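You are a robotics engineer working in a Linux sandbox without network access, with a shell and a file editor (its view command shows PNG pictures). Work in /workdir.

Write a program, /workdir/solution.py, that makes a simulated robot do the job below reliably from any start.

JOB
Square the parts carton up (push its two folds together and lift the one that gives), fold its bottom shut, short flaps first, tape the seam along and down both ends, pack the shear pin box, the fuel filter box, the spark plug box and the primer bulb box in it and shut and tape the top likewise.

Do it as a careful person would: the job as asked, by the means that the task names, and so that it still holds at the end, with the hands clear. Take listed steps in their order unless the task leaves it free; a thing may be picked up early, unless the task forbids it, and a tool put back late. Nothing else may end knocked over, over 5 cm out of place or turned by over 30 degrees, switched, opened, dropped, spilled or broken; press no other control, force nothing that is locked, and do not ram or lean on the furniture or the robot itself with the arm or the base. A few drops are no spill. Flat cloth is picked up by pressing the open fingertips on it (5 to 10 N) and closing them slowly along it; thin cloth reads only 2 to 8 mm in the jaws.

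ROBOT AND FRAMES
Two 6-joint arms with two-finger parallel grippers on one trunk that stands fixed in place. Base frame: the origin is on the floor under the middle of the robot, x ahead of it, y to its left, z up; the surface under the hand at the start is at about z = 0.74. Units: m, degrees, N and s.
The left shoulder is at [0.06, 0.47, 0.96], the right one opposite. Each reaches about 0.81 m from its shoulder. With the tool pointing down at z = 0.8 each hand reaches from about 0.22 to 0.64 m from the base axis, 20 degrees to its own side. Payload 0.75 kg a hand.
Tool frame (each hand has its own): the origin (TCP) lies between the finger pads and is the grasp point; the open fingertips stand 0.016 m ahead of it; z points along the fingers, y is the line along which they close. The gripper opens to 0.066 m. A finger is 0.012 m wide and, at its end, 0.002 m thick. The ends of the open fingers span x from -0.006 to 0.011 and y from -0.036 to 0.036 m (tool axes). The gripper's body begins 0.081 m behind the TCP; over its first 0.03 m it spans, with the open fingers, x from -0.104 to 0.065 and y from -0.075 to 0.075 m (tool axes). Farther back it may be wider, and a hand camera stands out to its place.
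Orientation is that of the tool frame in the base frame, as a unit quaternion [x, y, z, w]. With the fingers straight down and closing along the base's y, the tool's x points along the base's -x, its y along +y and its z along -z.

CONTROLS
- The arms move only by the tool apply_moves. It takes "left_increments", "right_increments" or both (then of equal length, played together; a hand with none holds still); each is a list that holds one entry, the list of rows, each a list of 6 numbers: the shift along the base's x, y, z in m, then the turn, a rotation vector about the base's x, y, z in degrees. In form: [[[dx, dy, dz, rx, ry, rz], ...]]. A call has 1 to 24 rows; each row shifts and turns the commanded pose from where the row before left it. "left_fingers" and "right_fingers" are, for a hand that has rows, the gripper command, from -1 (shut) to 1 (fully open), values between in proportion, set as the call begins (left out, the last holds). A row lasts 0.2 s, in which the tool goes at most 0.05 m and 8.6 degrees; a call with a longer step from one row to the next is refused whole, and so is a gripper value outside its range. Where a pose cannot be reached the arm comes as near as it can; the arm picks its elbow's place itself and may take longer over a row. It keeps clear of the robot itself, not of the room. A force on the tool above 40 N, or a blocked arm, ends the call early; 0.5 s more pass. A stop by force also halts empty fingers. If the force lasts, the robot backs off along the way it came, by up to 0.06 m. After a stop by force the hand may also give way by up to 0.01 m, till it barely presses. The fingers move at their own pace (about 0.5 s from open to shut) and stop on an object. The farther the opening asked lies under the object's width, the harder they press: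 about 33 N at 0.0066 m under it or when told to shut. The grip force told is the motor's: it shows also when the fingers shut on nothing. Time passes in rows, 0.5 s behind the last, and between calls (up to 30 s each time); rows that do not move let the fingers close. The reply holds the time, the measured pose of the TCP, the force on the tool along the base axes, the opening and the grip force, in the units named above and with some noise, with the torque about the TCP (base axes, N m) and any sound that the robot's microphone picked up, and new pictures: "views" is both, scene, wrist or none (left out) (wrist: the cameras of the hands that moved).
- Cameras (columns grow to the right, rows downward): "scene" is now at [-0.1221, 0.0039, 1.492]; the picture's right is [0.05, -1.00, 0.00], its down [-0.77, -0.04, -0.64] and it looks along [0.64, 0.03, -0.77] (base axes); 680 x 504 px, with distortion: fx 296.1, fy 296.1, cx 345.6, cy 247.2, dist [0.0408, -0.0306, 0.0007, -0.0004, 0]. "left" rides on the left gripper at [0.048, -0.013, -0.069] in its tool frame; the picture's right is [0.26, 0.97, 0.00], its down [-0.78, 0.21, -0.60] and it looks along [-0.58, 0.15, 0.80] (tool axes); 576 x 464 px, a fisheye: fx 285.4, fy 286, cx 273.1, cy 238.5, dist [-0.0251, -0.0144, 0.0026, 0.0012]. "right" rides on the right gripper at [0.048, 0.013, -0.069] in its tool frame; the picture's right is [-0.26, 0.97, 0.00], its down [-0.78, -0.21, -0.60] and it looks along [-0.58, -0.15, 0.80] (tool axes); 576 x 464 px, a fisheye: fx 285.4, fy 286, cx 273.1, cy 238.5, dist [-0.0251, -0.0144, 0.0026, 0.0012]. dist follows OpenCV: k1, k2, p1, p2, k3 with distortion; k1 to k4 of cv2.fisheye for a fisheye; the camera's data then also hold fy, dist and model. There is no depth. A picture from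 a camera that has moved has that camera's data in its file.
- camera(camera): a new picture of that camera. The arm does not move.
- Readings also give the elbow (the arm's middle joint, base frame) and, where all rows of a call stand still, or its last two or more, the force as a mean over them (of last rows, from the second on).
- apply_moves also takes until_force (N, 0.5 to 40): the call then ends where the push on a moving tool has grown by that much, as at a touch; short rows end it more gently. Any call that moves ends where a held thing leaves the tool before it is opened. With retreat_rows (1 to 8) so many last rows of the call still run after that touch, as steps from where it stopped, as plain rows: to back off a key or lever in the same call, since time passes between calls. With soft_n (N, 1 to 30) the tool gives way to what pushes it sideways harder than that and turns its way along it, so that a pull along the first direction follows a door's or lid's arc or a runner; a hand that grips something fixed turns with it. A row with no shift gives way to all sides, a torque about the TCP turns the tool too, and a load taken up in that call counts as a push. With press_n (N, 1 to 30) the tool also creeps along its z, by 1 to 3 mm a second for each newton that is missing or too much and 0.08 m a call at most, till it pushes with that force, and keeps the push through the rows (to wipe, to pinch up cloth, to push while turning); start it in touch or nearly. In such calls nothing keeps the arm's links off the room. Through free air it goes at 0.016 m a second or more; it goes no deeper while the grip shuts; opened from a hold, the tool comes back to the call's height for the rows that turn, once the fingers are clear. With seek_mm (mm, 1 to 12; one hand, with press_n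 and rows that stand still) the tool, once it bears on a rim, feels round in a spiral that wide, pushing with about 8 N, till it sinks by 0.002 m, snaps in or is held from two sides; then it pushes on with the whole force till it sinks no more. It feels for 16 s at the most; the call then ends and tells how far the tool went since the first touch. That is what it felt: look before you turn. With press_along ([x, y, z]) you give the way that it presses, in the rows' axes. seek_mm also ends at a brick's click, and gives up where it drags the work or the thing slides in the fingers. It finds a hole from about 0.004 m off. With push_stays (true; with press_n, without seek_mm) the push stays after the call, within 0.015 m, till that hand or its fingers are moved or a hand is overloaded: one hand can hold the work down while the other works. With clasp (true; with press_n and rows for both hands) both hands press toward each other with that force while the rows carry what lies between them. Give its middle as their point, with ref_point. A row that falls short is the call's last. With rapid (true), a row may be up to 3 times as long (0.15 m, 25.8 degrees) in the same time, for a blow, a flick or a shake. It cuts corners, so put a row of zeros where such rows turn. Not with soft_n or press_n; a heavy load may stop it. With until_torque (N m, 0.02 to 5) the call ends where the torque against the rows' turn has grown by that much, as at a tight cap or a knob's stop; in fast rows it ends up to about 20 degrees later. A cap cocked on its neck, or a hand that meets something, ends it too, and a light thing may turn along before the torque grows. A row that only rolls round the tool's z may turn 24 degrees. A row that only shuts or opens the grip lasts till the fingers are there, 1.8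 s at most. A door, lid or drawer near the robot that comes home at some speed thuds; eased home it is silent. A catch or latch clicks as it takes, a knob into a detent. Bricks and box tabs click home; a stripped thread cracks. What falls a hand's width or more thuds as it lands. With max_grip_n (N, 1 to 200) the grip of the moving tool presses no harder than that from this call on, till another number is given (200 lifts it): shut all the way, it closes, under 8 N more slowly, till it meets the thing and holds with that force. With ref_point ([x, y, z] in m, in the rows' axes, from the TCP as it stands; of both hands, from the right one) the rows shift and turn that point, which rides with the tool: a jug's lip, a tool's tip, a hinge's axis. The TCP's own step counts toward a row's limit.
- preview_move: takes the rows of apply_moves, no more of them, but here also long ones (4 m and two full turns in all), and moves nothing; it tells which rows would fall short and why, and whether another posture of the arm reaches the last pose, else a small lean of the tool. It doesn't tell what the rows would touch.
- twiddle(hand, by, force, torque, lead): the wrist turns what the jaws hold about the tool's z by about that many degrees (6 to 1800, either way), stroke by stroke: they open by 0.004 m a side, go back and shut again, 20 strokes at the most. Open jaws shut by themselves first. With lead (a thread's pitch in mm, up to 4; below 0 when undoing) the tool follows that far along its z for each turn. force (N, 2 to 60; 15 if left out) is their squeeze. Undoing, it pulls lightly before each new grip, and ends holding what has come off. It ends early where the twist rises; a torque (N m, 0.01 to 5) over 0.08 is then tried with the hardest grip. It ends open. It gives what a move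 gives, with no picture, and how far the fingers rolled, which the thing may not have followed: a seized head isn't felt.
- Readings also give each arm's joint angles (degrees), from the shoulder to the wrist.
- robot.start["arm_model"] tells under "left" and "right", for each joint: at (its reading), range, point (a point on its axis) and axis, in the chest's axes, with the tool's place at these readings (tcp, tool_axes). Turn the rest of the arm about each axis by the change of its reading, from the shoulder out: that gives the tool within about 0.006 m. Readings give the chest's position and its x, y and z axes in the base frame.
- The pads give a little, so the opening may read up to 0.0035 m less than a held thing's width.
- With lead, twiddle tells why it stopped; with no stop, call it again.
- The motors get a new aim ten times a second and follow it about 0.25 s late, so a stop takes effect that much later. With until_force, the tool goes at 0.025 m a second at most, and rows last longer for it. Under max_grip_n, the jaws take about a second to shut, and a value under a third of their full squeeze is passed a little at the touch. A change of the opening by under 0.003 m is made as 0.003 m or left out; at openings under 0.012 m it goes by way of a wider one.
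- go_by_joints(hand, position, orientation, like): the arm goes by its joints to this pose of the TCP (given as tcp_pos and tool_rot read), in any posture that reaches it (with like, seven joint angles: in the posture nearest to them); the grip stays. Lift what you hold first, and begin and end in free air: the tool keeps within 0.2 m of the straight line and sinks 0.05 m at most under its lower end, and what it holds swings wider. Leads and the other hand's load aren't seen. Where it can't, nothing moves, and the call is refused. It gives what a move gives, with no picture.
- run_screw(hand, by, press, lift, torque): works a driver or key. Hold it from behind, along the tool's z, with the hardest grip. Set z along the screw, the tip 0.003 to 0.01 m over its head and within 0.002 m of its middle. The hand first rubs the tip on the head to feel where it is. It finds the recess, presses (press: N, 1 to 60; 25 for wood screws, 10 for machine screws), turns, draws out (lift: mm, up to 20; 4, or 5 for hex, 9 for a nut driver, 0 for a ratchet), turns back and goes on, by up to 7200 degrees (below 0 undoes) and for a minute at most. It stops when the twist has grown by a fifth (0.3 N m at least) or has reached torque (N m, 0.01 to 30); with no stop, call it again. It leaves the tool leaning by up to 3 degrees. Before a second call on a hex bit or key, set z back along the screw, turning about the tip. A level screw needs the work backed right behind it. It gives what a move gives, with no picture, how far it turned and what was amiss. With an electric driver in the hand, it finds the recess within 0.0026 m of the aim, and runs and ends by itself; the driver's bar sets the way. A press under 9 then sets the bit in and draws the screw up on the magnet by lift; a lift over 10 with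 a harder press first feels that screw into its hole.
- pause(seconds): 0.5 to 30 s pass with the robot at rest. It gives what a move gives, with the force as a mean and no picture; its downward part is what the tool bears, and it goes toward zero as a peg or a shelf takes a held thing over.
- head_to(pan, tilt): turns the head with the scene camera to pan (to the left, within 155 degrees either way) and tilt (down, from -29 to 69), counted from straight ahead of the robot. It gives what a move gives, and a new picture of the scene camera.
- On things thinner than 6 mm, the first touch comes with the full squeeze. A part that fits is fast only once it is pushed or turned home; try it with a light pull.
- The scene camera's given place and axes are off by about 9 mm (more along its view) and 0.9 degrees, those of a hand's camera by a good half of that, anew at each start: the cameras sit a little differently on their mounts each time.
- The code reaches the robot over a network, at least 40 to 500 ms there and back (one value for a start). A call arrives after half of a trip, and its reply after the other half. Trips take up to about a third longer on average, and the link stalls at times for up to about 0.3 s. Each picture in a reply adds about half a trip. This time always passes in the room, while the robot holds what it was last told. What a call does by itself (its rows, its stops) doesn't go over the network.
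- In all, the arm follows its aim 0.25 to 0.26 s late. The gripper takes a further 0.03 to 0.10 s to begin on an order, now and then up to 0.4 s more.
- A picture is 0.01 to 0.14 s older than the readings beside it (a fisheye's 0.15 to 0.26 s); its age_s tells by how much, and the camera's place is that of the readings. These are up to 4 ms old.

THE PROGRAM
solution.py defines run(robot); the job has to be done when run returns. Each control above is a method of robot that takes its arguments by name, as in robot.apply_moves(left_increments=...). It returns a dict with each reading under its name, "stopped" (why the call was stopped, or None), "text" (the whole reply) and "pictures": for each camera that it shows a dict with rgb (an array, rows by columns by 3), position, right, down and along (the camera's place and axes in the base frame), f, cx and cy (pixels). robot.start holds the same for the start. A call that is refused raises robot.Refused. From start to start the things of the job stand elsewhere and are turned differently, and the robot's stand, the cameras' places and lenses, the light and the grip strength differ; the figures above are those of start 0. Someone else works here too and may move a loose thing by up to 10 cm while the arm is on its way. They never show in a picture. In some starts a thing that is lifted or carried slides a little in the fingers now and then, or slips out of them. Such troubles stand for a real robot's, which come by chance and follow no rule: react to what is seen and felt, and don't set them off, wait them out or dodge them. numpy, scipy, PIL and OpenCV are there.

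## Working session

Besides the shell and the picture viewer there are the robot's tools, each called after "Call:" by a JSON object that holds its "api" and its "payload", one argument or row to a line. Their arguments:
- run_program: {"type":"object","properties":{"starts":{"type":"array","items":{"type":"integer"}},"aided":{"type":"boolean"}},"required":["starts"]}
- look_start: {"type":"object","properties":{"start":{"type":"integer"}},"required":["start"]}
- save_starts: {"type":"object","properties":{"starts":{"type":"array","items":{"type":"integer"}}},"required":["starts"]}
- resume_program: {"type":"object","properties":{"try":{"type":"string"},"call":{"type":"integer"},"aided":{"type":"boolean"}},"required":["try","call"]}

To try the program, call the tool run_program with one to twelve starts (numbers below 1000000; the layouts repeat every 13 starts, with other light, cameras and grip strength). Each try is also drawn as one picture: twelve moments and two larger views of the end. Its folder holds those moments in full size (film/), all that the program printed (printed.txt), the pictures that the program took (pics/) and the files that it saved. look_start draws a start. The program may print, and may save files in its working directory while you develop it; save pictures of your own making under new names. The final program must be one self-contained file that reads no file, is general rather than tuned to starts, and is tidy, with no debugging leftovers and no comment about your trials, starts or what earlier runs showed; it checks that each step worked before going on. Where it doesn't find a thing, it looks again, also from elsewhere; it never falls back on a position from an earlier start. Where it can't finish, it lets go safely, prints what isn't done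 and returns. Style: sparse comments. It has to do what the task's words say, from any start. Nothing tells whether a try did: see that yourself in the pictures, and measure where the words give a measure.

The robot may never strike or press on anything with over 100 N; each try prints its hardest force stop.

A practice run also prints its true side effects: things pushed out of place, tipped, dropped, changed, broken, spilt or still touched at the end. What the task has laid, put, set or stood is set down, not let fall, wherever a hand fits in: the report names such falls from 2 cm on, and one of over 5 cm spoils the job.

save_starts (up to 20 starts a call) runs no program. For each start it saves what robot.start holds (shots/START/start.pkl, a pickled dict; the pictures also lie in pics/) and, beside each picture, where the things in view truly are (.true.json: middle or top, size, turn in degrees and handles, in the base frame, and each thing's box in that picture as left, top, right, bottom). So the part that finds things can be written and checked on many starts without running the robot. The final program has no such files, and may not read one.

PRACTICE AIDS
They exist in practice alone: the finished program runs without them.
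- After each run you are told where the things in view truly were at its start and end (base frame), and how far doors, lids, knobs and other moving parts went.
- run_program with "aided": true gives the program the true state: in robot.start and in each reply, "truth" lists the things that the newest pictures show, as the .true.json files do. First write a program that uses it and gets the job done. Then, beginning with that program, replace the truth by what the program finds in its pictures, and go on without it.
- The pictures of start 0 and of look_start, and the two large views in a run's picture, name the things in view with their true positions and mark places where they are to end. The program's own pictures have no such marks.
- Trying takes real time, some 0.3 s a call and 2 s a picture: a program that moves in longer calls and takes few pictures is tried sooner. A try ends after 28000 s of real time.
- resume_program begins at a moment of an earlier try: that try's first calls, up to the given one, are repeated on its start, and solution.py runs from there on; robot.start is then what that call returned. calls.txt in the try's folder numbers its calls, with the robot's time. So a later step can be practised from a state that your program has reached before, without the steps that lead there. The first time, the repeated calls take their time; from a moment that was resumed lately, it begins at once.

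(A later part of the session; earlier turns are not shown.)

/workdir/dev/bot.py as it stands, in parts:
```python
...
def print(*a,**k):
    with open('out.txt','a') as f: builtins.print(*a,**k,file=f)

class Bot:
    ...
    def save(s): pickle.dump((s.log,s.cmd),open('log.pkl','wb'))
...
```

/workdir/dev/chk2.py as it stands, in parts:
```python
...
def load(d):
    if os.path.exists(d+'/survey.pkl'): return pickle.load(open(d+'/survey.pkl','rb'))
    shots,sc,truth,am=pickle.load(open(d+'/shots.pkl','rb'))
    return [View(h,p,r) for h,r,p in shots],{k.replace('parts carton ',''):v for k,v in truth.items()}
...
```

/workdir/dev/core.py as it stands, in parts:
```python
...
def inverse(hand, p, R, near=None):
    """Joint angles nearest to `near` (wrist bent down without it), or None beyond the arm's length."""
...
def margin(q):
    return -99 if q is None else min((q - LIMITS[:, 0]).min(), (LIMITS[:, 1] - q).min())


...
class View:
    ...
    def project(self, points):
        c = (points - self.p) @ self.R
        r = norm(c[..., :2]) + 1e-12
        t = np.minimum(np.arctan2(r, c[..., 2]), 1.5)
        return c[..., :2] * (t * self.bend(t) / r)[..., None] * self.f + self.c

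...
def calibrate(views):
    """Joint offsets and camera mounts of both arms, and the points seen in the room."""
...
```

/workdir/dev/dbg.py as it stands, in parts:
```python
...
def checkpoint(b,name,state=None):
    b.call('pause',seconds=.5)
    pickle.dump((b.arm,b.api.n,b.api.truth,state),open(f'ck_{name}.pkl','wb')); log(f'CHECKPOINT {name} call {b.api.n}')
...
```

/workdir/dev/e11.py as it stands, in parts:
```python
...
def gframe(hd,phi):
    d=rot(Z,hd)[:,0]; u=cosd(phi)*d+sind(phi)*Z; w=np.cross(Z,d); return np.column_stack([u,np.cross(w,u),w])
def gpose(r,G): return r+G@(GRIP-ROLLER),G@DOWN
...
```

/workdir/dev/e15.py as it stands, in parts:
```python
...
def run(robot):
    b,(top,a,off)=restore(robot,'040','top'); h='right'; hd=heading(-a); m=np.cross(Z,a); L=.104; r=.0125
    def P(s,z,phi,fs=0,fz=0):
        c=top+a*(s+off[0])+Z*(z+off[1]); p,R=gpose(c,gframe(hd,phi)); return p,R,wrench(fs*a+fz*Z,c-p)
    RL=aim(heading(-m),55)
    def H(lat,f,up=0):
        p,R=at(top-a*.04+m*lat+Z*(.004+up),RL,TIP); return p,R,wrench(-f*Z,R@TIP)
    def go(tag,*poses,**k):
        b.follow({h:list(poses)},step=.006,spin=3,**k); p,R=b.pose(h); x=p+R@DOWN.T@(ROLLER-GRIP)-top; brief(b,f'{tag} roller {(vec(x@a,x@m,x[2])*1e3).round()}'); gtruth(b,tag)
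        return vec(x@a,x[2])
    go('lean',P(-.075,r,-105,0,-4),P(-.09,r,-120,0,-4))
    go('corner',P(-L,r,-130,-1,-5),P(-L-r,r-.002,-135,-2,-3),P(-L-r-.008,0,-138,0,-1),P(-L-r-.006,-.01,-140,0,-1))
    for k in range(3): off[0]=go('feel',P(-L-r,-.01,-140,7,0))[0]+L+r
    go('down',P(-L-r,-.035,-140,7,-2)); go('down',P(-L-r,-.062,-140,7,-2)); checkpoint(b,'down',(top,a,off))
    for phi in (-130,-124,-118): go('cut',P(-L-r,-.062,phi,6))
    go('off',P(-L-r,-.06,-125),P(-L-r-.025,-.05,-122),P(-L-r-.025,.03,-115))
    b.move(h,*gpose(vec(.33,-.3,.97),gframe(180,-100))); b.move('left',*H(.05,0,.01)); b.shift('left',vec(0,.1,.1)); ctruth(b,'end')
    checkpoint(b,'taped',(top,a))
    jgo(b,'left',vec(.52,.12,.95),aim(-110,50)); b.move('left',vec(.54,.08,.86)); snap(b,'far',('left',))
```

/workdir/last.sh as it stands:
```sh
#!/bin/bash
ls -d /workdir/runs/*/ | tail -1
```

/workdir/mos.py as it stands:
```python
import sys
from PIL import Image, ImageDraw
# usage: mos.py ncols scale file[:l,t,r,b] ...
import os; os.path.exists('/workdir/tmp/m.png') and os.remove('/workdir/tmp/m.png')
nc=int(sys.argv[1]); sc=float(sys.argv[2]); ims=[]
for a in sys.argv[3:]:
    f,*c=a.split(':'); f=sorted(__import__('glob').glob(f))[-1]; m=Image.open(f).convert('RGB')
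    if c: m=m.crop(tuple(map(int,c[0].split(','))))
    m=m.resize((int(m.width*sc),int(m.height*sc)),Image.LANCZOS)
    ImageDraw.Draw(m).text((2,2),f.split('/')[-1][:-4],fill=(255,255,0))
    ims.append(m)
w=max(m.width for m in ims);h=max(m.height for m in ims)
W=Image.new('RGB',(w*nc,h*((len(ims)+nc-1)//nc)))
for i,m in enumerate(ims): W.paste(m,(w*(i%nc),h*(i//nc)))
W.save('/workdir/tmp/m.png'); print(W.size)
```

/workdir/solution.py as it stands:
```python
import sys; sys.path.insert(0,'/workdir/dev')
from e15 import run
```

View /workdir/tmp/m.png

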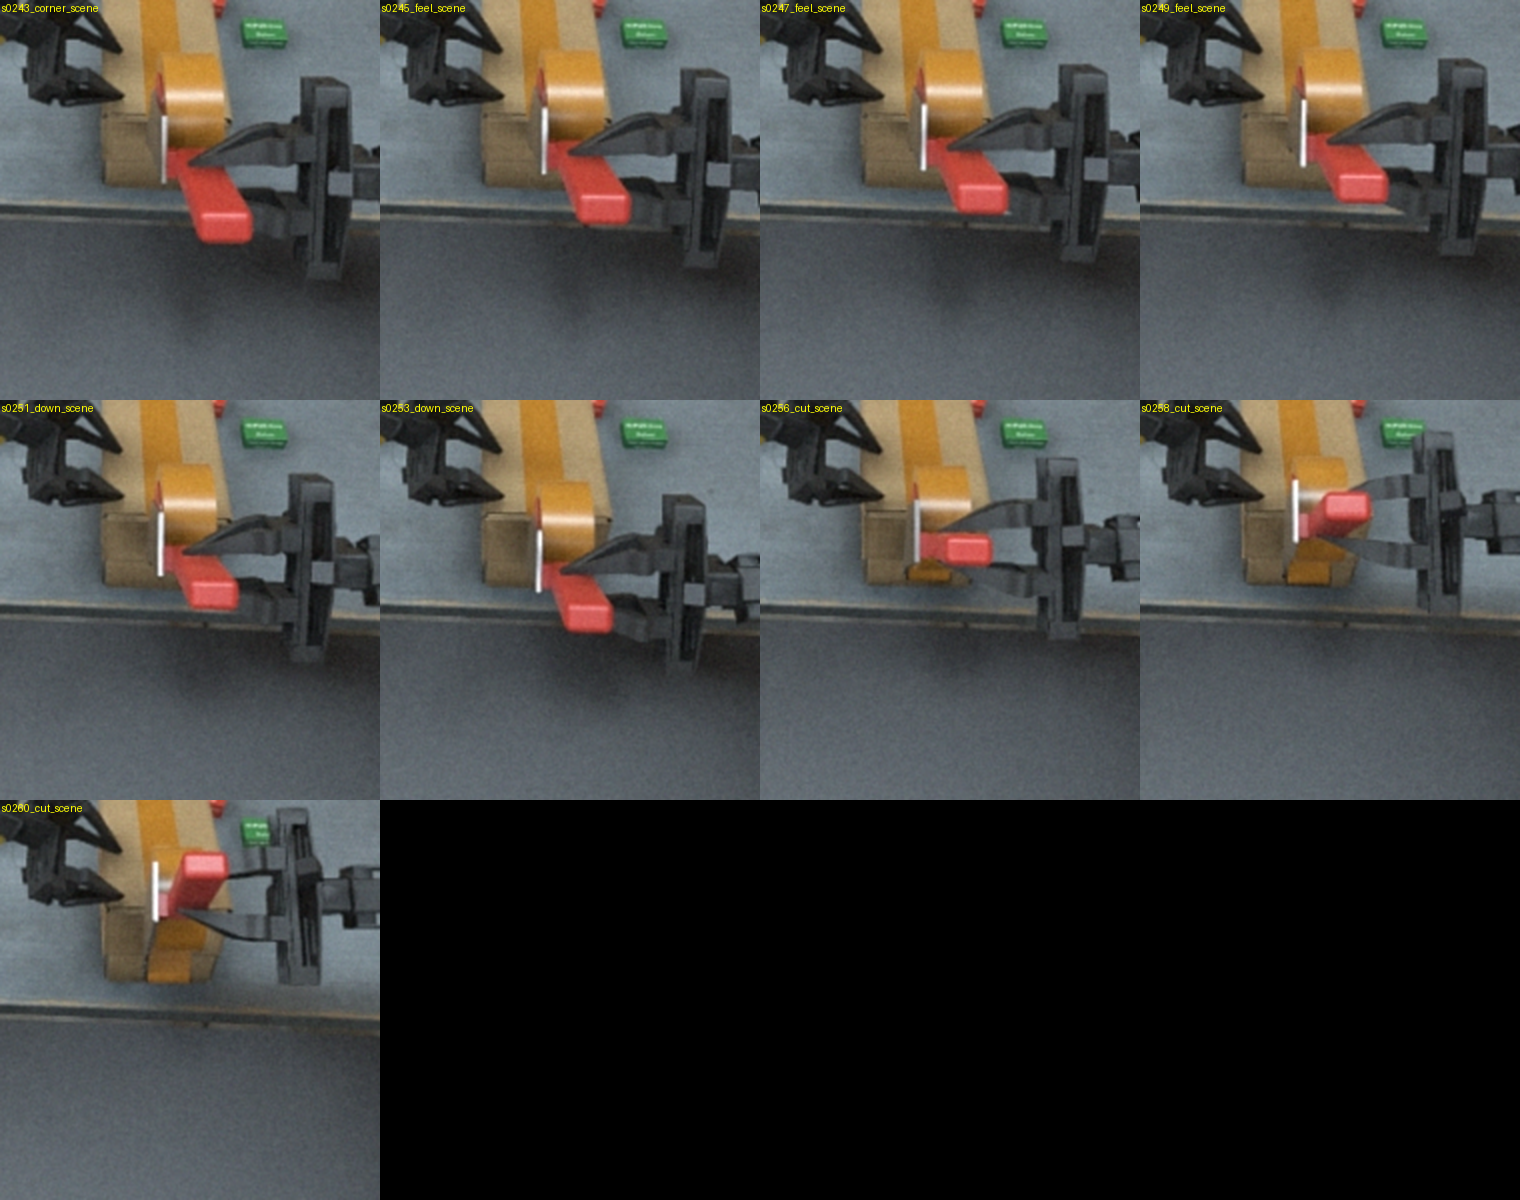

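View /workdir/runs/041_start0/film.png

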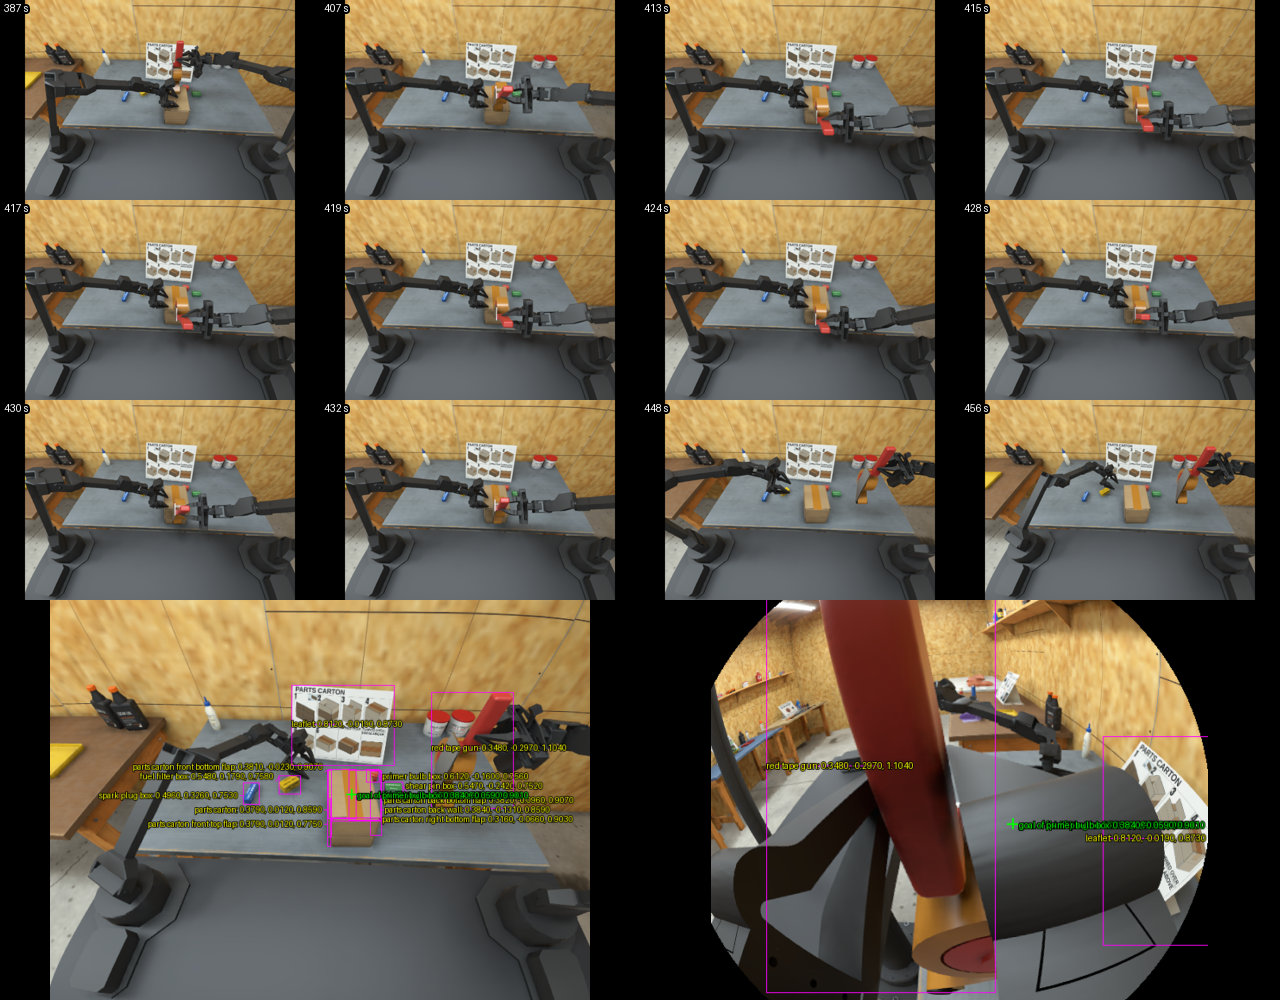

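```bash
cd /workdir; python3 - <<'E'
s=open('dev/e15.py').read()
i=s.index("    go('corner'"); j=s.index("    go('off'")
s=s[:i]+"""    go('corner',P(-L,r,-132,-1,-5),P(-L-r,r-.002,-142,-2,-3),P(-L-r-.008,0,-152,0,-1),P(-L-r-.006,-.008,-160,0,-1))
    for k in range(2): off[0]=go('feel',P(-L-r,-.008,-160,6,0))[0]+L+r
    go('down',P(-L-r,-.035,-160,7,-1)); go('down',P(-L-r,-.062,-160,7,-1)); checkpoint(b,'down',(top,a,off))
    for phi in (-148,-140,-132,-124): go('cut',P(-L-r,-.062,phi,5))
"""+s[j:]
open('dev/e15.py','w').write(s)
E
cat dry.py; cd dev; python3 - <<'E'
from e11 import *
top=vec(.3765,-.065,.9135); a=rot(Z,2)@X; hd=182; q=vec(25,34,77,99,69,57)
for s,z,phi in ((.1165,-.04,-100),(.05,.0125,-90),(-.075,.0125,-92),(-.09,.0125,-120),(-.1165,0,-142),(-.12,-.008,-160),(-.1165,-.062,-160),(-.1165,-.062,-170),(-.1165,-.062,-124)):
    p,R=gpose(top+a*s+Z*z,gframe(hd,phi)); q=inverse('right',p,R,q); print(p,q.round(),margin(q).round())
E
```

```text
"""dry.py eN c=(..) a=(..) ... : runs dev/eN.run with a robot that only checks reach; ctruth returns successive given values"""
import sys,pickle,glob,types; sys.path.insert(0,'/workdir/dev')
import dbg,core
from dbg import *
vals=[eval(a) for a in sys.argv[2:]]
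class Dry(Robot):
    def __init__(s): s.reply={'stopped':None,'t':0,'left_force':[0]*3,'right_force':[0]*3}; s.api=types.SimpleNamespace(n=0,truth={}); s.low={}
    def call(s,name,**k): return s.reply
    def pose(s,h): return s.goal(h)
    def joints(s,h): return s.arm[h].q
    def width(s,h): return 0
    def play(s,tr,*a,**k):
        for h,t in tr.items():
            for q in t:
                q=q[:6]
                m=min(margin(q),q[2]-20,abs(q[4])+5)
                if m<s.low.get(h,(99,))[0]: s.low[h]=(m,q.round())
        return Robot.play(s,tr,*a,**k)
def restore(robot,run,name):
    b=Dry(); b.arm,b.api.n,b.api.truth,st=pickle.load(open(glob.glob(f'/workdir/runs/{run}*/ck_{name}.pkl')[0],'rb')); return b,st
def ctruth(b,*a):
    v=vals.pop(0) if len(vals)>1 else vals[0]
    return vec(*v[0])+OFF,rot(Z,v[1])@X,vec(*v[2]) if len(v)>2 else Z,v[3] if len(v)>3 else 90
def brief(b,tag='',*a):
    if b.low and min(v[0] for v in b.low.values())<12: print(tag,{h:(round(v[0]),v[1].astype(int).tolist()) for h,v in b.low.items()})
    b.low={}
dbg.restore=restore; dbg.ctruth=ctruth; dbg.brief=dbg.show=dbg.snap=dbg.checkpoint=brief; dbg.log=lambda *a:None
__import__(sys.argv[1]).run(None); print('dry ok')
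[ 0.4899 -0.061   1.075 ] [26. 31. 81. 99. 68. 56.] 39.0
[ 0.4585 -0.0621  1.125 ] [27. 22. 85. 98. 66. 71.] 48.0
[ 0.3266 -0.0667  1.126 ] [ 37.   2. 114. 107.  59.  57.] 64.0
[ 0.2148 -0.0706  1.1143] [ 51. -12. 132. 120.  49.  18.] 46.0
[ 0.123  -0.0739  1.0612] [ 70. -13. 146. 150.  47. -30.] 25.0
[ 0.0806 -0.0753  1.0036] [ 82.  -3. 152. 168.  60. -64.] 7.0
[ 0.0841 -0.0752  0.9496] [ 81.  12. 153. 169.  76. -67.] 6.0
[ 0.0698 -0.0757  0.9176] [ 85.  22. 153. 173.  85. -79.] 2.0
[ 0.1754 -0.072   1.0344] [ 58.  -4. 144. 139.  57.  -9.] 34.0
```

Call:
{"api": "resume_program", "payload": {
  "try": "040_start0",
  "call": 239,
  "aided": true
}}

```text
start 0: the program ran to its end; ended at 459 s after 32 calls; force stops 0; side effects: parcel gun is still touched; picture: runs/042_start0/film.png
truly, at the start (base frame, m): shear pin box middle [0.334, -0.263, 0.752], turned -90.0 degrees; parts carton inside top [0.304, 0.028, 0.813], turned -89.0 degrees; fuel filter box middle [0.548, 0.179, 0.758], turned 134.0 degrees; spark plug box middle [0.325, 0.206, 0.753], turned 172.0 degrees; primer bulb box middle [0.612, -0.16, 0.756], turned -104.0 degrees; parts carton back wall middle [0.348, -0.111, 0.751], turned to 178.0 degrees (shut 90.0, open 0.0); parts carton back bottom flap middle [0.264, -0.112, 0.751], turned to 0.0 degrees (shut 90.0, open 0.0); parts carton back top flap middle [0.431, -0.11, 0.751], turned to 0.0 degrees (shut 90.0, open 0.0); parts carton left wall middle [0.346, 0.059, 0.748], turned to 2.0 degrees (shut 90.0, open 0.0); parts carton left bottom flap middle [0.266, 0.058, 0.748], turned to 0.0 degrees (shut 90.0, open 0.0); parts carton front bottom flap middle [0.262, 0.028, 0.742], turned to 0.0 degrees (shut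 90.0, open 0.0); parts carton front top flap middle [0.43, 0.03, 0.742], turned to 0.0 degrees (shut 90.0, open 0.0); parts carton left top flap middle [0.426, 0.06, 0.748], turned to 0.0 degrees (shut 90.0, open 0.0); red tape gun middle [0.445, -0.406, 0.769], turned 10.0 degrees
truly, at the end (base frame, m): parts carton middle [0.371, 0.011, 0.859], turned -178.0 degrees; shear pin box middle [0.547, -0.242, 0.752], turned -90.0 degrees; parts carton inside top [0.374, -0.061, 0.901], turned -178.0 degrees; fuel filter box middle [0.548, 0.179, 0.758], turned 134.0 degrees; spark plug box middle [0.496, 0.326, 0.753], turned 172.0 degrees; primer bulb box middle [0.612, -0.16, 0.756], turned -104.0 degrees; red tape gun middle [0.35, -0.298, 1.106], turned -11.0 degrees; parts carton left wall middle [0.473, -0.057, 0.859], turned to 87.8 degrees (shut 90.0, open 0.0); parts carton left top flap middle [0.473, -0.057, 0.779], turned to 0.0 degrees (shut 90.0, open 0.0); parts carton front top flap middle [0.372, 0.01, 0.775], turned to 1.0 degrees (shut 90.0, open 0.0); parts carton front bottom flap middle [0.373, -0.025, 0.907], turned to 90.3 degrees (shut 90.0, open 0.0); parts carton back bottom flap middle [0.37, -0.097, 0.907], turned to 90.3 degrees (shut 90.0, open 0.0); parts carton back wall middle [0.371, -0.133, 0.859], turned to 92.2 degrees (shut 90.0, open 0.0); parts carton right bottom flap middle [0.305, -0.064, 0.903], turned to 90.0 degrees (shut 90.0, open 0.0); parts carton back top flap middle [0.371, -0.132, 0.775], turned to 0.8 degrees (shut 90.0, open 0.0); leaflet middle [0.812, -0.019, 0.873], turned -96.0 degrees
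truly, parts that move: parts carton back wall turns from 90 (shut) to 0 (open) degrees: 178 at the start, 92.2 to 178 on the way, 92.2 at the end; parts carton back bottom flap turns from 90 (shut) to 0 (open) degrees: 0 at the start, 0 to 90.3 on the way, 90.3 at the end; parts carton back top flap turns from 90 (shut) to 0 (open) degrees: 0 at the start, 0 to 0.8 on the way, 0.8 at the end; parts carton left wall turns from 90 (shut) to 0 (open) degrees: 2 at the start, 2 to 87.8 on the way, 87.8 at the end; parts carton left bottom flap turns from 90 (shut) to 0 (open) degrees: 0 at the start, 0 to 0 on the way, 0 at the end; parts carton front bottom flap turns from 90 (shut) to 0 (open) degrees: 0 at the start, 0 to 90.3 on the way, 90.3 at the end; parts carton front top flap turns from 90 (shut) to 0 (open) degrees: 0 at the start, 0 to 1 on the way, 1 at the end; parts carton left top flap turns from 90 (shut) to 0 (open) degrees: 0 at the start, 0 to 0 on the way, 0 at the end
```

```bash
cd /workdir; D=$(./last.sh); cut -c1-200 $D/out.txt | grep -v "bbf=.*bw=" | sed 's/ l \[.*| r/ r/'; python3 mos.py 2 2 $D/s*end_scene.png:270,170,500,370 $D/s*far_left.png:150,100,450,330
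```

```text
  !! call 240 heard: rip, rip
[240] lean roller [-87.  -1.  14.] r [ 215  -71 1115] e[ 0  0 -1] F[0 0 0] w22
      gun in tool [-62.  20.  -2.] [32.  4. -3.] 90
[243] corner roller [-124.   -3.  -13.] r [  79  -75 1002] e[ 1  0 -4] F[ 2  2 -6] w22
      gun in tool [-64.  21.  -3.] [30.  4. -4.] 89
  !! call 245 heard: rip
[245] feel roller [-117.   -2.  -12.] r [  84  -76 1002] e[ 0 -1 -4] F[-7 -1 -7] w22
      gun in tool [-65.  18.  -4.] [30.  6. -4.] 90
[247] feel roller [-117.   -2.  -12.] r [  85  -75 1002] e[ 2 -1 -4] F[-3 -2 -4] w22
      gun in tool [-65.  18.  -4.] [29.  6. -4.] 90
  !! call 249 heard: rip
[249] down roller [-115.   -6.  -38.] r [ 87 -76 977] e[ 3 -1 -2] F[-3  1 -3] w22
      gun in tool [-65.  17.  -5.] [29.  6. -4.] 89
[251] down roller [-115.   -6.  -65.] r [ 87 -77 949] e[ 4 -2 -3] F[-3 -1 -6] w22
      gun in tool [-64.  16.  -5.] [30.  6. -4.] 90
CHECKPOINT down call 253
[254] cut roller [-112.   -5.  -62.] r [112 -75 983] e[ 4 -1 -3] F[-1 -1 -5] w22
      gun in tool [-65.  16.  -4.] [30.  6. -3.] 89
[256] cut roller [-110.   -5.  -62.] r [ 132  -74 1001] e[ 4 -1 -5] F[ 0  2 -9] w22
      gun in tool [-64.  16.  -4.] [31.  6. -4.] 89
[258] cut roller [-112.   -2.  -61.] r [ 152  -73 1020] e[ 2 -1 -3] F[-2  0 -3] w22
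      gun in tool [-63.  16.  -4.] [31.  5. -3.] 89
[260] cut roller [-119.    1.  -59.] r [ 171  -72 1037] e[-4  0  0] F[-9 -2 -2] w22
      gun in tool [-62.  16.  -5.] [32.  6. -2.] 89
[262] off roller [-145.   -1.   24.] r [ 179  -70 1132] e[ 0  1 -8] F[ 1 -3 -8] w22
      gun in tool [-62.  15.  -5.] [32.  5. -3.] 88
  !! call 264 heard: snap
      carton [371 -61 859] a [-1.   -0.03  0.  ] n [0. 0. 1.] al 87.8
CHECKPOINT taped call 268
(1200, 460)
```

View /workdir/tmp/m.png

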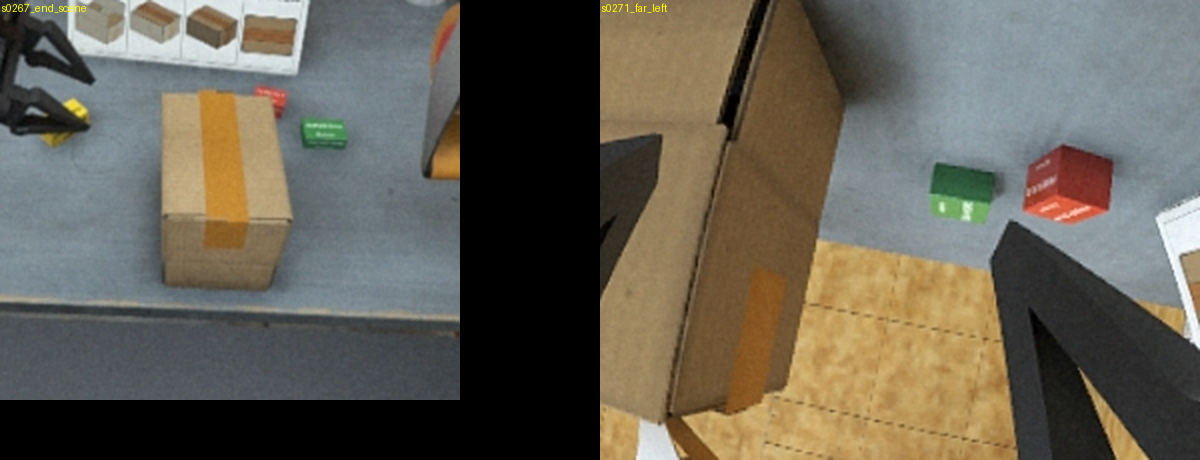

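```bash
cd /workdir
cat dev/t2.py; ls runs/009_start0 runs/009_start0/pics | head -70; cat scan3.py
```

```text
from dbg import *
from PIL import Image
xs=np.arange(.85,.15,-.004); ys=np.arange(.75,-.75,-.004); P=np.stack(np.broadcast_arrays(xs[:,None],ys[None,:],.745),-1)
ims=[]
for S in range(13):
    s=pickle.load(open(f'../shots/{16 if S==3 and 0 else S}/start.pkl','rb')); p=s['pictures']['scene']
    R=np.array([p[k] for k in('right','down','along')]); c=(P-p['position'])@R.T
    K=np.array([[p['f'],0,p['cx']],[0,p.get('fy',p['f']),p['cy']],[0,0,1.]])
    u=cv2.projectPoints(c.reshape(-1,3),np.zeros(3),np.zeros(3),K,np.array(p.get('dist',[0]*5),float))[0].reshape(*P.shape[:2],2).astype(np.float32)
    im=cv2.remap(p['rgb'],u,None,cv2.INTER_LINEAR)
    px=lambda x,y:(int((.75-y)/.004),int((.85-x)/.004))
    T={}
    for cam in('scene','left','right'):
        T.update({t['name']:t for t in json.load(open(f'../shots/{S}/pics/000_{cam}.true.json'))['things']})
    for n,t in T.items():
        if 'size' in t and 'centre' in t:
            q=[np.array(t['centre'])+rot(Z,t['yaw'])@(vec(a,b,0)*t['size'])/2 for a,b in((1,1),(1,-1),(-1,-1),(-1,1))]
            cv2.polylines(im,[np.array([px(*a[:2]) for a in q])],True,(255,0,255),1)
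    for x in(.3,.4,.5,.6):
        for y in(-.4,-.2,0,.2,.4): cv2.circle(im,px(x,y),1,(0,255,0),-1)
    cv2.putText(im,str(S),(4,16),0,.6,(255,255,0),2); ims.append(im)
ims+=[ims[0]*0]*3
Image.fromarray(np.vstack([np.hstack(ims[i:i+4]) for i in range(0,16,4)])).save('../tmp/m.png')
runs/009_start0:
calls.txt
ck_cal.pkl
film
film.png
out.txt
pics
printed.txt
solution.py
survey.pkl

runs/009_start0/pics:
000_left.json
000_left.png
000_right.json
000_right.png
000_scene.json
000_scene.png
007_left.json
007_left.png
008_right.json
008_right.png
012_left.json
012_left.png
013_right.json
013_right.png
017_left.json
017_left.png
018_right.json
018_right.png
022_left.json
022_left.png
023_right.json
023_right.png
028_left.json
028_left.png
029_right.json
029_right.png
033_left.json
033_left.png
034_right.json
034_right.png
039_left.json
039_left.png
040_right.json
040_right.png
044_left.json
044_left.png
045_right.json
045_right.png
049_left.json
049_left.png
050_right.json
050_right.png
054_left.json
054_left.png
055_right.json
055_right.png
import sys; sys.path.insert(0,'/workdir/dev')
from scan2 import *
import scan2
def path(c,hd,top,beta,roll):
    d=rot(Z,hd)[:,0]; r=.0125; L=.104; P=[]
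    for s,z,phi in ((-L-.03,.03,-103),(-L-.03,-.04,-100),(-L-r,0,-100),(-L,r,-95),(-.05,r,-95),(0,r,-95),(.05,r,-100),(L,r,-115),(L+r,0,-135),(L+r,-.06,-140),(L+r,-.06,-118),(L+.04,-.03,-115)):
        P.append(gp(vec(c[0],c[1],top)+d*s+Z*z,gframe(hd,phi),beta,roll))
    return P
scan2.path=path
for beta in (0,12,-12):
  for hd in (195,185,175,165):
    print('beta',beta,'hd',hd,' y=',(-.2,-.15,-.1,-.05,0,.05))
    for x in (.32,.35,.38,.41,.44):
        row=[]
        for y in (-.2,-.15,-.1,-.05,0,.05):
              m=99; t=0
              for top in (TABLE+.171,TABLE+.1):
                Q,tt=track((x,y),hd,top,beta,0,0); t=max(t,tt)
                m=min(m,-99 if Q is None else min(min(margin(q),q[2]-25,abs(q[4])) for q in Q))
              row.append(f'{m:3.0f} {t:4.1f}' if m>3 and t<11.6 else '   -    ')
        if any('.' in r for r in row): print('  x',x,' |'.join(row))
```

```bash
cd /workdir; cat dev/exp_cal.py; python3 mos.py 5 .55 runs/009_start0/pics/0[0-5][1-9]_{left,right}.png runs/009_start0/pics/0[1-5]0_right.png 2>&1 | tail -1
```

```text
from bot import *
def run(robot):
    b=Bot(robot); rng=np.random.default_rng(1); shots=[]
    def shot(h):
        b.take(robot.pause(seconds=.5)); r=robot.camera(camera=h); shots.append((h,{k:v for k,v in b.r.items() if k!='pictures'},r['pictures'][h]))
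    b.both((A(.25,.42,1.05),DOWN),(A(.25,-.42,1.05),DOWN))
    for h in HANDS:
        s=SIDE[h]; n=0
        while n<26:
            p=A(rng.uniform(.28,.52),s*rng.uniform(-.1,.35),rng.uniform(.92,1.08))
            R=rot(Z,-s*rng.uniform(0,100))@rot(Y,-rng.uniform(-10,50 if n<18 else 90))@DOWN@rot(Z,rng.uniform(-70,70)+(0 if n<13 else s*100))
            q=ik(h,p,R)
            if q is None or (q<LIM[:,0]+8).any() or (q>LIM[:,1]-8).any() or q[4]<15 or q[2]<25 or abs(q[3])>100: continue
            if (R@CAMR[h][:,2])[2]>-.55 or (R@CAMR[h][:,2])[0]<-.5 or (p-R[:,2]*.1)[2]<1.0: continue
            q0=ik(h,*b.cmd[h]); N=int(np.abs(q-q0).max()/5)+1
            P=[fk(h,q0+(q-q0)*t) for t in np.linspace(0,1,N+1)[1:]]
            if min(a[0][2] for a in P)<.9 or max(a[0][0] for a in P)>.56: continue
            b.path({h:P},step=.05,turn=8.5,hold=2); shot(h); n+=1
        q=ik(h,A(.25,.42*s,1.05),DOWN); q0=ik(h,*b.cmd[h]); N=int(np.abs(q-q0).max()/5)+1
        b.path({h:[fk(h,q0+(q-q0)*t) for t in np.linspace(0,1,N+1)[1:]]},step=.05,turn=8.5)
    sc=robot.camera(camera='scene')['pictures']['scene']
    pickle.dump((shots,sc,b.truth,robot.start['arm_model']),open('shots.pkl','wb'))
(1580, 1020)
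```

View /workdir/tmp/m.png

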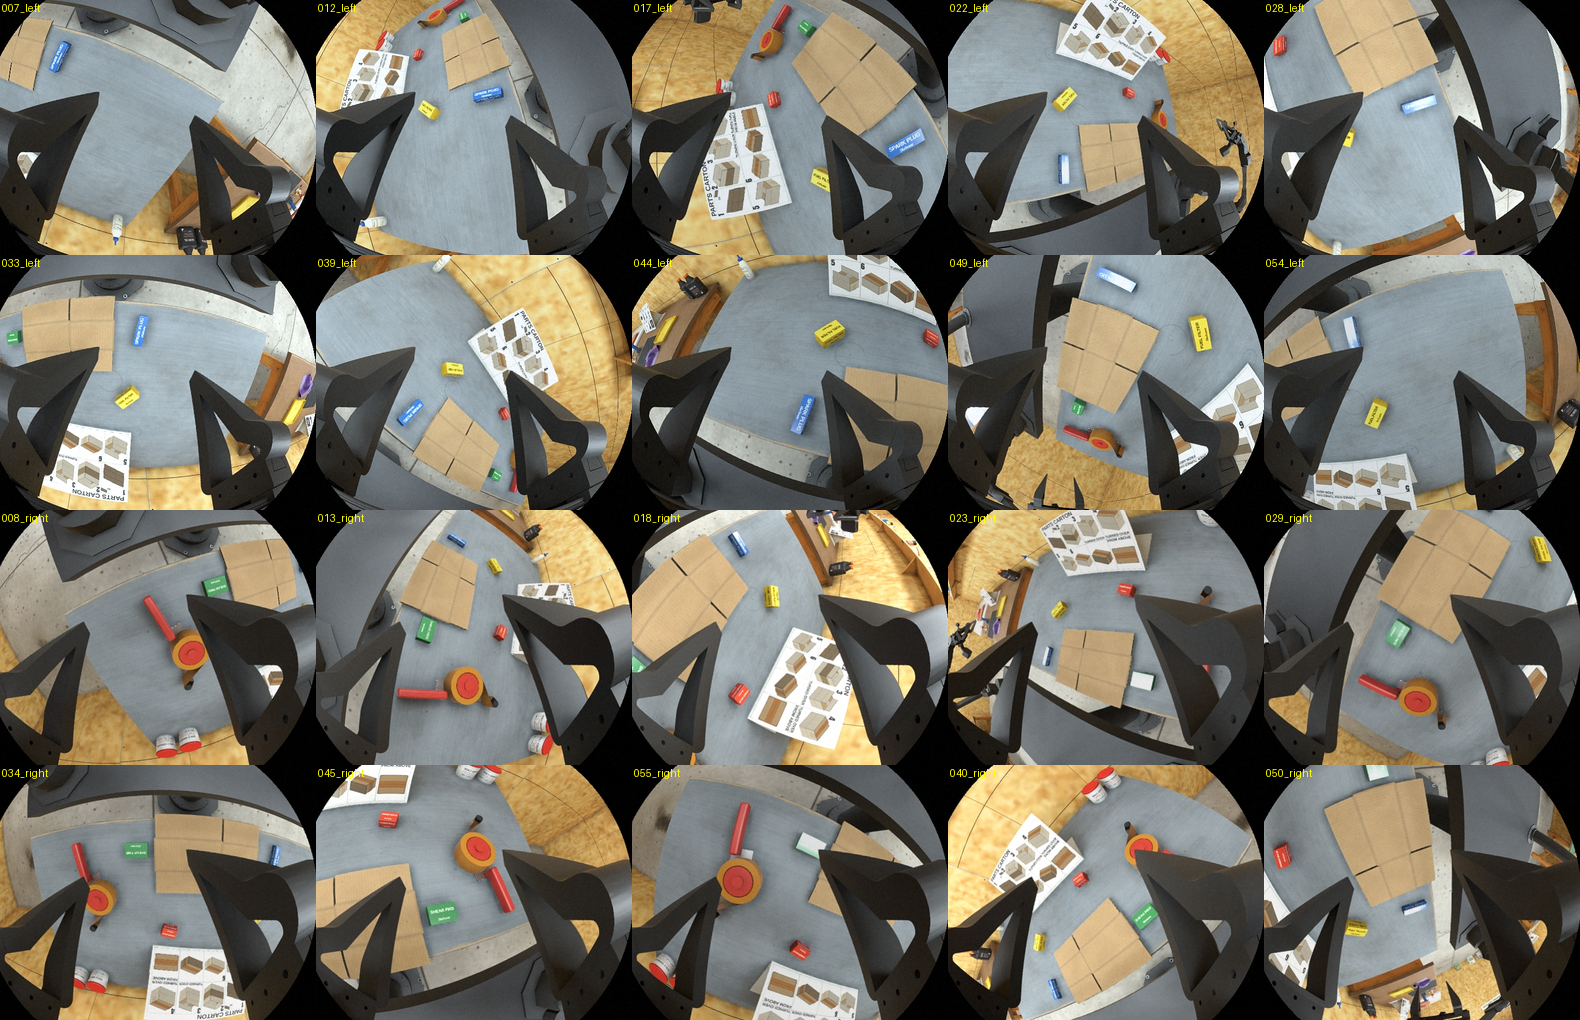

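```bash
cd /workdir; cat runs/009_start0/solution.py; cat dev/e1.py; cat dev/chk2.py
```

```text
import sys; sys.path.insert(0,'/workdir/dev')
from e3 import run
from bot import *
def run(robot):
    b=Bot(robot); b.show()
    r=robot.preview_move(right_increments=[[[0,0,0,0,0,0]]]); print(r)
    for i in range(3): b.by('right',[0,0,0])
    for d in ([0,0,.05],[0,0,0],[0,0,0],[0,0,-.05],[0,0,0],[0,0,0],[0,0,.05],[0,0,-.05],[0,-.1,0],[0,.1,0],[.1,0,0],[-.1,0,0],[0,0,.002],[0,0,.002],[0,0,.002],[0,0,.002],[0,0,.002]): b.by('right',d,tag=str(d))
    for i in range(4): b.take(robot.pause(seconds=3)); b.show('pause',['right'])
    for a in (Z*90,-Z*90,Y*-40,Y*40): b.go('right',R=rvm(a)@b.cmd['right'][1],tag=str(a),hold=2)
    r=robot.preview_move(right_increments=[[[0.5,0,0,0,0,0]]]); print(r)
import sys
from dbg import *
def load(d):
    if os.path.exists(d+'/survey.pkl'): return pickle.load(open(d+'/survey.pkl','rb'))
    shots,sc,truth,am=pickle.load(open(d+'/shots.pkl','rb'))
    return [View(h,p,r) for h,r,p in shots],{k.replace('parts carton ',''):v for k,v in truth.items()}
def mosaic(views,z,xs,ys):
    P=np.stack(np.broadcast_arrays(xs[:,None],ys[None,:],z),-1); S=[]
    M={h:cv2.erode(clear_pixels([w for w in views if w.hand==h]).astype(np.uint8),np.ones((7,7))) for h in HANDS}
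    for v in views:
        u=v.project(P).astype(np.float32)
        im=cv2.remap(v.rgb,u,None,cv2.INTER_LINEAR).astype(np.float32); im[cv2.remap(M[v.hand],u,None,cv2.INTER_NEAREST)==0]=np.nan; S.append(im)
    return np.array(S)
if __name__=='__main__':
  import warnings; warnings.simplefilter('ignore')
  for d in sys.argv[1:]:
    views,T=load(d); cal,pts=calibrate(views); print(d,cal[:,0].round(2).tolist(),(cal[:,1]*vec(1e3,1e3,1e3,1,1,1)).round(1).tolist())
    on=(abs(pts[:,0]-.347)<.11)&(abs(pts[:,1]+.11)<.09); print('  carton z',np.median(pts[on,2]),on.sum())
    on=(abs(pts[:,0]-.55)<.15)&(abs(pts[:,1])<.5)&(pts[:,2]<.745)&(pts[:,2]>.72); print('  table z',np.percentile(pts[on,2],[25,50,75]),on.sum())
    xs=np.arange(.2,.5,.001); ys=np.arange(-.24,.16,.001)
    o=np.nanmedian(mosaic(views,.752,xs,ys),0); m=((o[...,0]-o[...,2])>35).astype(np.uint8); m=cv2.morphologyEx(m,cv2.MORPH_OPEN,np.ones((25,25)))
    (a,b),sz,an=cv2.minAreaRect(cv2.findNonZero(m)); print('  ',xs[0]+b*.001,ys[0]+a*.001,sz,an)
```

```bash
cd /workdir/dev; cat > t3.py <<'E'
from chk2 import *
from PIL import Image
views,T=load('../runs/009_start0'); cal,pts=calibrate(views)
pickle.dump((views,T,cal,pts),open('../tmp/cal0.pkl','wb'))
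# for each view: brightness along rays in the plane y=const, drawn in (x,z)
ims=[]
for y in (-.1,.1):
    xs=np.arange(.05,.3,.001); zs=np.arange(.92,.7,-.001)
    P=np.stack(np.broadcast_arrays(xs[None,:],y,zs[:,None]),-1); acc=0
    for v in views:
        u=v.project(P).astype(np.float32); im=cv2.remap(v.rgb,u,None,cv2.INTER_LINEAR).astype(np.float32).mean(2)
        g=np.hypot(cv2.Sobel(im,-1,1,0),cv2.Sobel(im,-1,0,1)); acc=acc+np.minimum(g,40)
    im=np.uint8(np.clip(acc/acc.max()*300,0,255)); im=cv2.cvtColor(cv2.resize(im,None,fx=3,fy=3),cv2.COLOR_GRAY2RGB)
    for x in (.1,.15,.2,.25):
        for z in (.75,.8,.85,.9): cv2.circle(im,(int((x-.05)*3000),int((.92-z)*3000)),2,(255,0,0),-1)
    ims.append(im)
Image.fromarray(np.hstack(ims)).save('../tmp/m.png')
E
python3 t3.py
```

```text
(no output)
```

View /workdir/tmp/m.png

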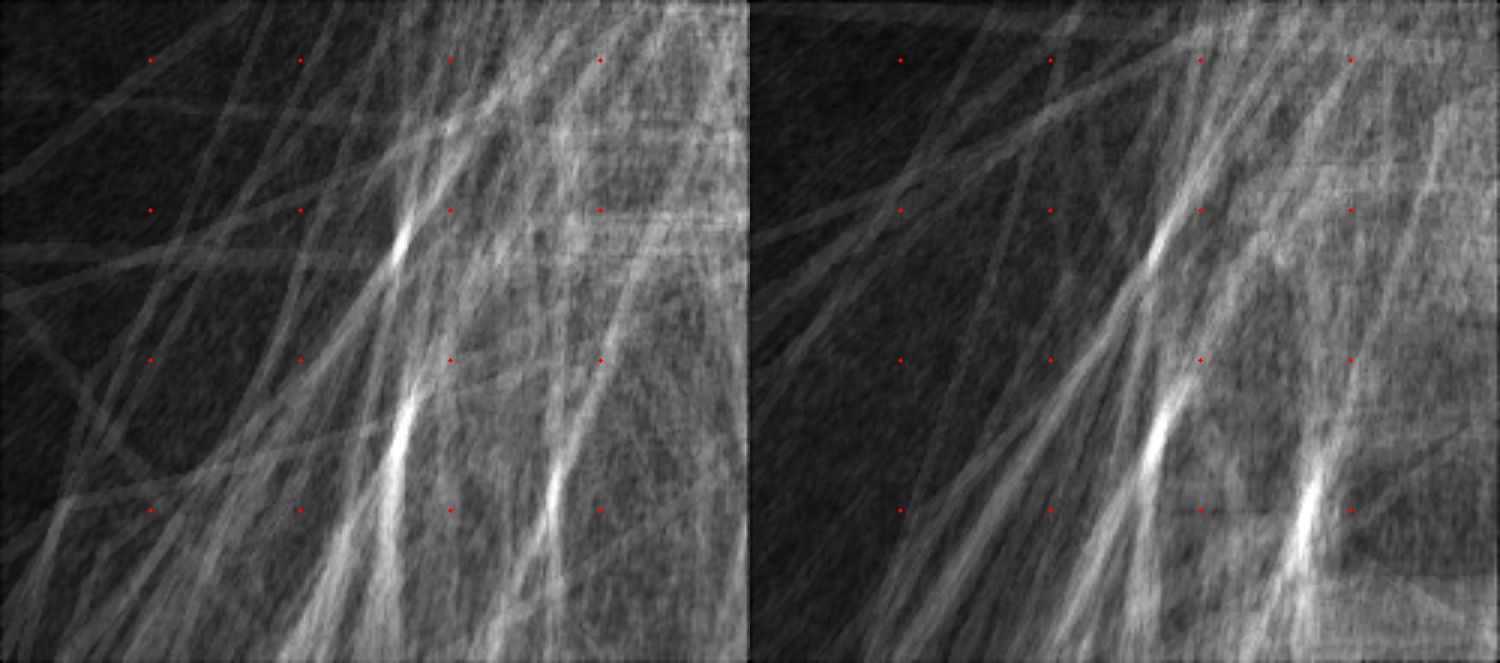

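```bash
cd /workdir/dev; python3 t2.py; cat ../scan2.py; python3 - <<'E'
import json
for S in range(13):
    T={}
    for cam in('scene','left','right'):
        T.update({t['name']:t for t in json.load(open(f'../shots/{S}/pics/000_{cam}.true.json'))['things']})
    f=lambda n:(tuple(round(x,2) for x in T[n]['centre'][:2]),T[n]['yaw']) if n in T else None
    print(S,'leaf',f('leaflet'),'gun',f('red tape gun'),[f(n) for n in T if n.endswith('box')])
E
```

```text
import sys; sys.path.insert(0,'/workdir/dev')
from e11 import *
def gp(r,G,beta,roll): return r+G@(GRIP-ROLLER),G@aim(0,beta,roll),r+G@(vec(.02,0,0)-ROLLER)
def tau(q,com):
    p,R,ax,at_=chain('right',q); return abs(weight_torques('right',q)[1]+ax[1]@np.cross(com-at_[1],-4*Z))
def path(c,hd,top,beta,roll,f0=-82):
    d=rot(Z,hd)[:,0]; r=.0125; L=.104; P=[]
    for s,z,phi in ((-L-.03,.04,f0),(-L-.03,-.05,f0),(-L-r,0,f0),(-L,r,-85),(-.05,r,-85),(0,r,-90),(.05,r,-95),(L,r,-100),(L+r,0,-120),(L+r,-.05,-135),(L+r,-.05,-115),(L+.05,-.03,-115)):
        P.append(gp(vec(c[0],c[1],top)+d*s+Z*z,gframe(hd,phi),beta,roll))
    return P
def track(c,hd,top,beta,roll,flip):
    q=None; Q=[]; t=0
    for p,R,com in path(c,hd,top,beta,roll):
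        if q is None:
            q=inverse('right',p,R)
            if q is not None and flip: q=wrap(q*(1,1,1,1,-1,1)+(0,0,0,180,0,180))
        else: q=inverse('right',p,R,q)
        if q is None: return None,0
        Q.append(q); t=max(t,tau(q,com))
    return np.array(Q),t
if __name__=='__main__':
  for flip in (0,1): print(track((.4,-.1),145,TABLE+.171,0,0,flip)[0][[0,1,3,5,7,9,11]].round().astype(int))
  for beta,roll in ((0,180),(20,0),(35,0),(50,0),(-25,0),(-25,180)):
    print('beta',beta,'roll',roll)
    for hd in (195,180,165,150,135,120):
      out=[]
      for x in (.32,.36,.40,.44,.48):
        for y in (-.2,-.15,-.1,-.05,0,.05):
            for flip in (0,1):
              m=99; t=0
              for top in (TABLE+.171,TABLE+.1):
                Q,tt=track((x,y),hd,top,beta,roll,flip); t=max(t,tt)
                m=min(m,-99 if Q is None else min(min(margin(q),q[2]-25,abs(q[4])) for q in Q))
              if m>8 and t<11: out.append((t,f'({x},{y}){"f"*flip} m{m:.0f} t{t:.1f}'))
      if out: print('  hd',hd,len(out),'; '.join(o for _,o in sorted(out)[:7]))
0 leaf None gun ((0.45, -0.41), 10.0) [((0.33, -0.26), -90.0), ((0.55, 0.18), 134.0), ((0.33, 0.21), 172.0), ((0.61, -0.16), -104.0)]
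1 leaf None gun None [((0.35, -0.28), 173.0), ((0.41, 0.19), -82.0), ((0.34, 0.23), -99.0), ((0.45, -0.25), -66.0)]
2 leaf ((0.73, -0.14), -100.0) gun ((0.53, -0.64), 14.0) [((0.35, -0.46), -180.0), ((0.49, 0.12), -10.0), ((0.49, -0.01), -27.0), ((0.49, -0.49), 180.0)]
3 leaf ((0.7, 0.44), -31.0) gun None [((0.59, -0.16), -71.0), ((0.27, 0.28), -36.0), ((0.25, 0.13), -24.0), ((0.66, 0.09), 6.0)]
4 leaf ((0.75, 0.0), -106.0) gun ((0.54, -0.47), 11.0) [((0.3, -0.33), 38.0), ((0.34, 0.14), -149.0), ((0.44, 0.19), 56.0), ((0.51, -0.32), -176.0)]
5 leaf None gun ((0.46, -0.52), 17.0) [((0.33, -0.33), 30.0), ((0.55, 0.01), 143.0), ((0.34, 0.17), -57.0), ((0.56, -0.27), 113.0)]
6 leaf ((0.61, 0.35), -58.0) gun None [((0.59, -0.15), 38.0), ((0.32, 0.35), 62.0), ((0.25, 0.28), -26.0), ((0.64, -0.07), 137.0)]
7 leaf ((0.77, 0.14), -105.0) gun None [((0.32, -0.24), -73.0), ((0.51, 0.2), -161.0), ((0.3, 0.22), 156.0), ((0.55, -0.21), -28.0)]
8 leaf None gun None [((0.28, -0.23), 59.0), ((0.53, 0.24), 111.0), ((0.38, 0.28), 143.0), ((0.42, -0.25), 133.0)]
9 leaf ((0.64, 0.04), -103.0) gun ((0.49, -0.42), 2.0) [((0.43, -0.3), 16.0), ((0.4, 0.25), 55.0), ((0.26, 0.23), -7.0), ((0.29, -0.3), 102.0)]
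10 leaf None gun ((0.4, -0.47), 27.0) [((0.28, -0.28), 86.0), ((0.33, 0.3), -4.0), ((0.41, 0.15), -177.0), ((0.49, -0.28), 35.0)]
11 leaf None gun ((0.42, -0.38), 7.0) [((0.3, -0.23), -122.0), ((0.39, 0.22), -115.0), ((0.55, 0.18), 29.0), ((0.32, -0.12), 54.0)]
12 leaf None gun ((0.49, -0.44), 10.0) [((0.37, -0.26), -96.0), ((0.47, 0.24), 123.0), ((0.36, 0.21), -86.0), ((0.5, -0.28), -108.0)]
```

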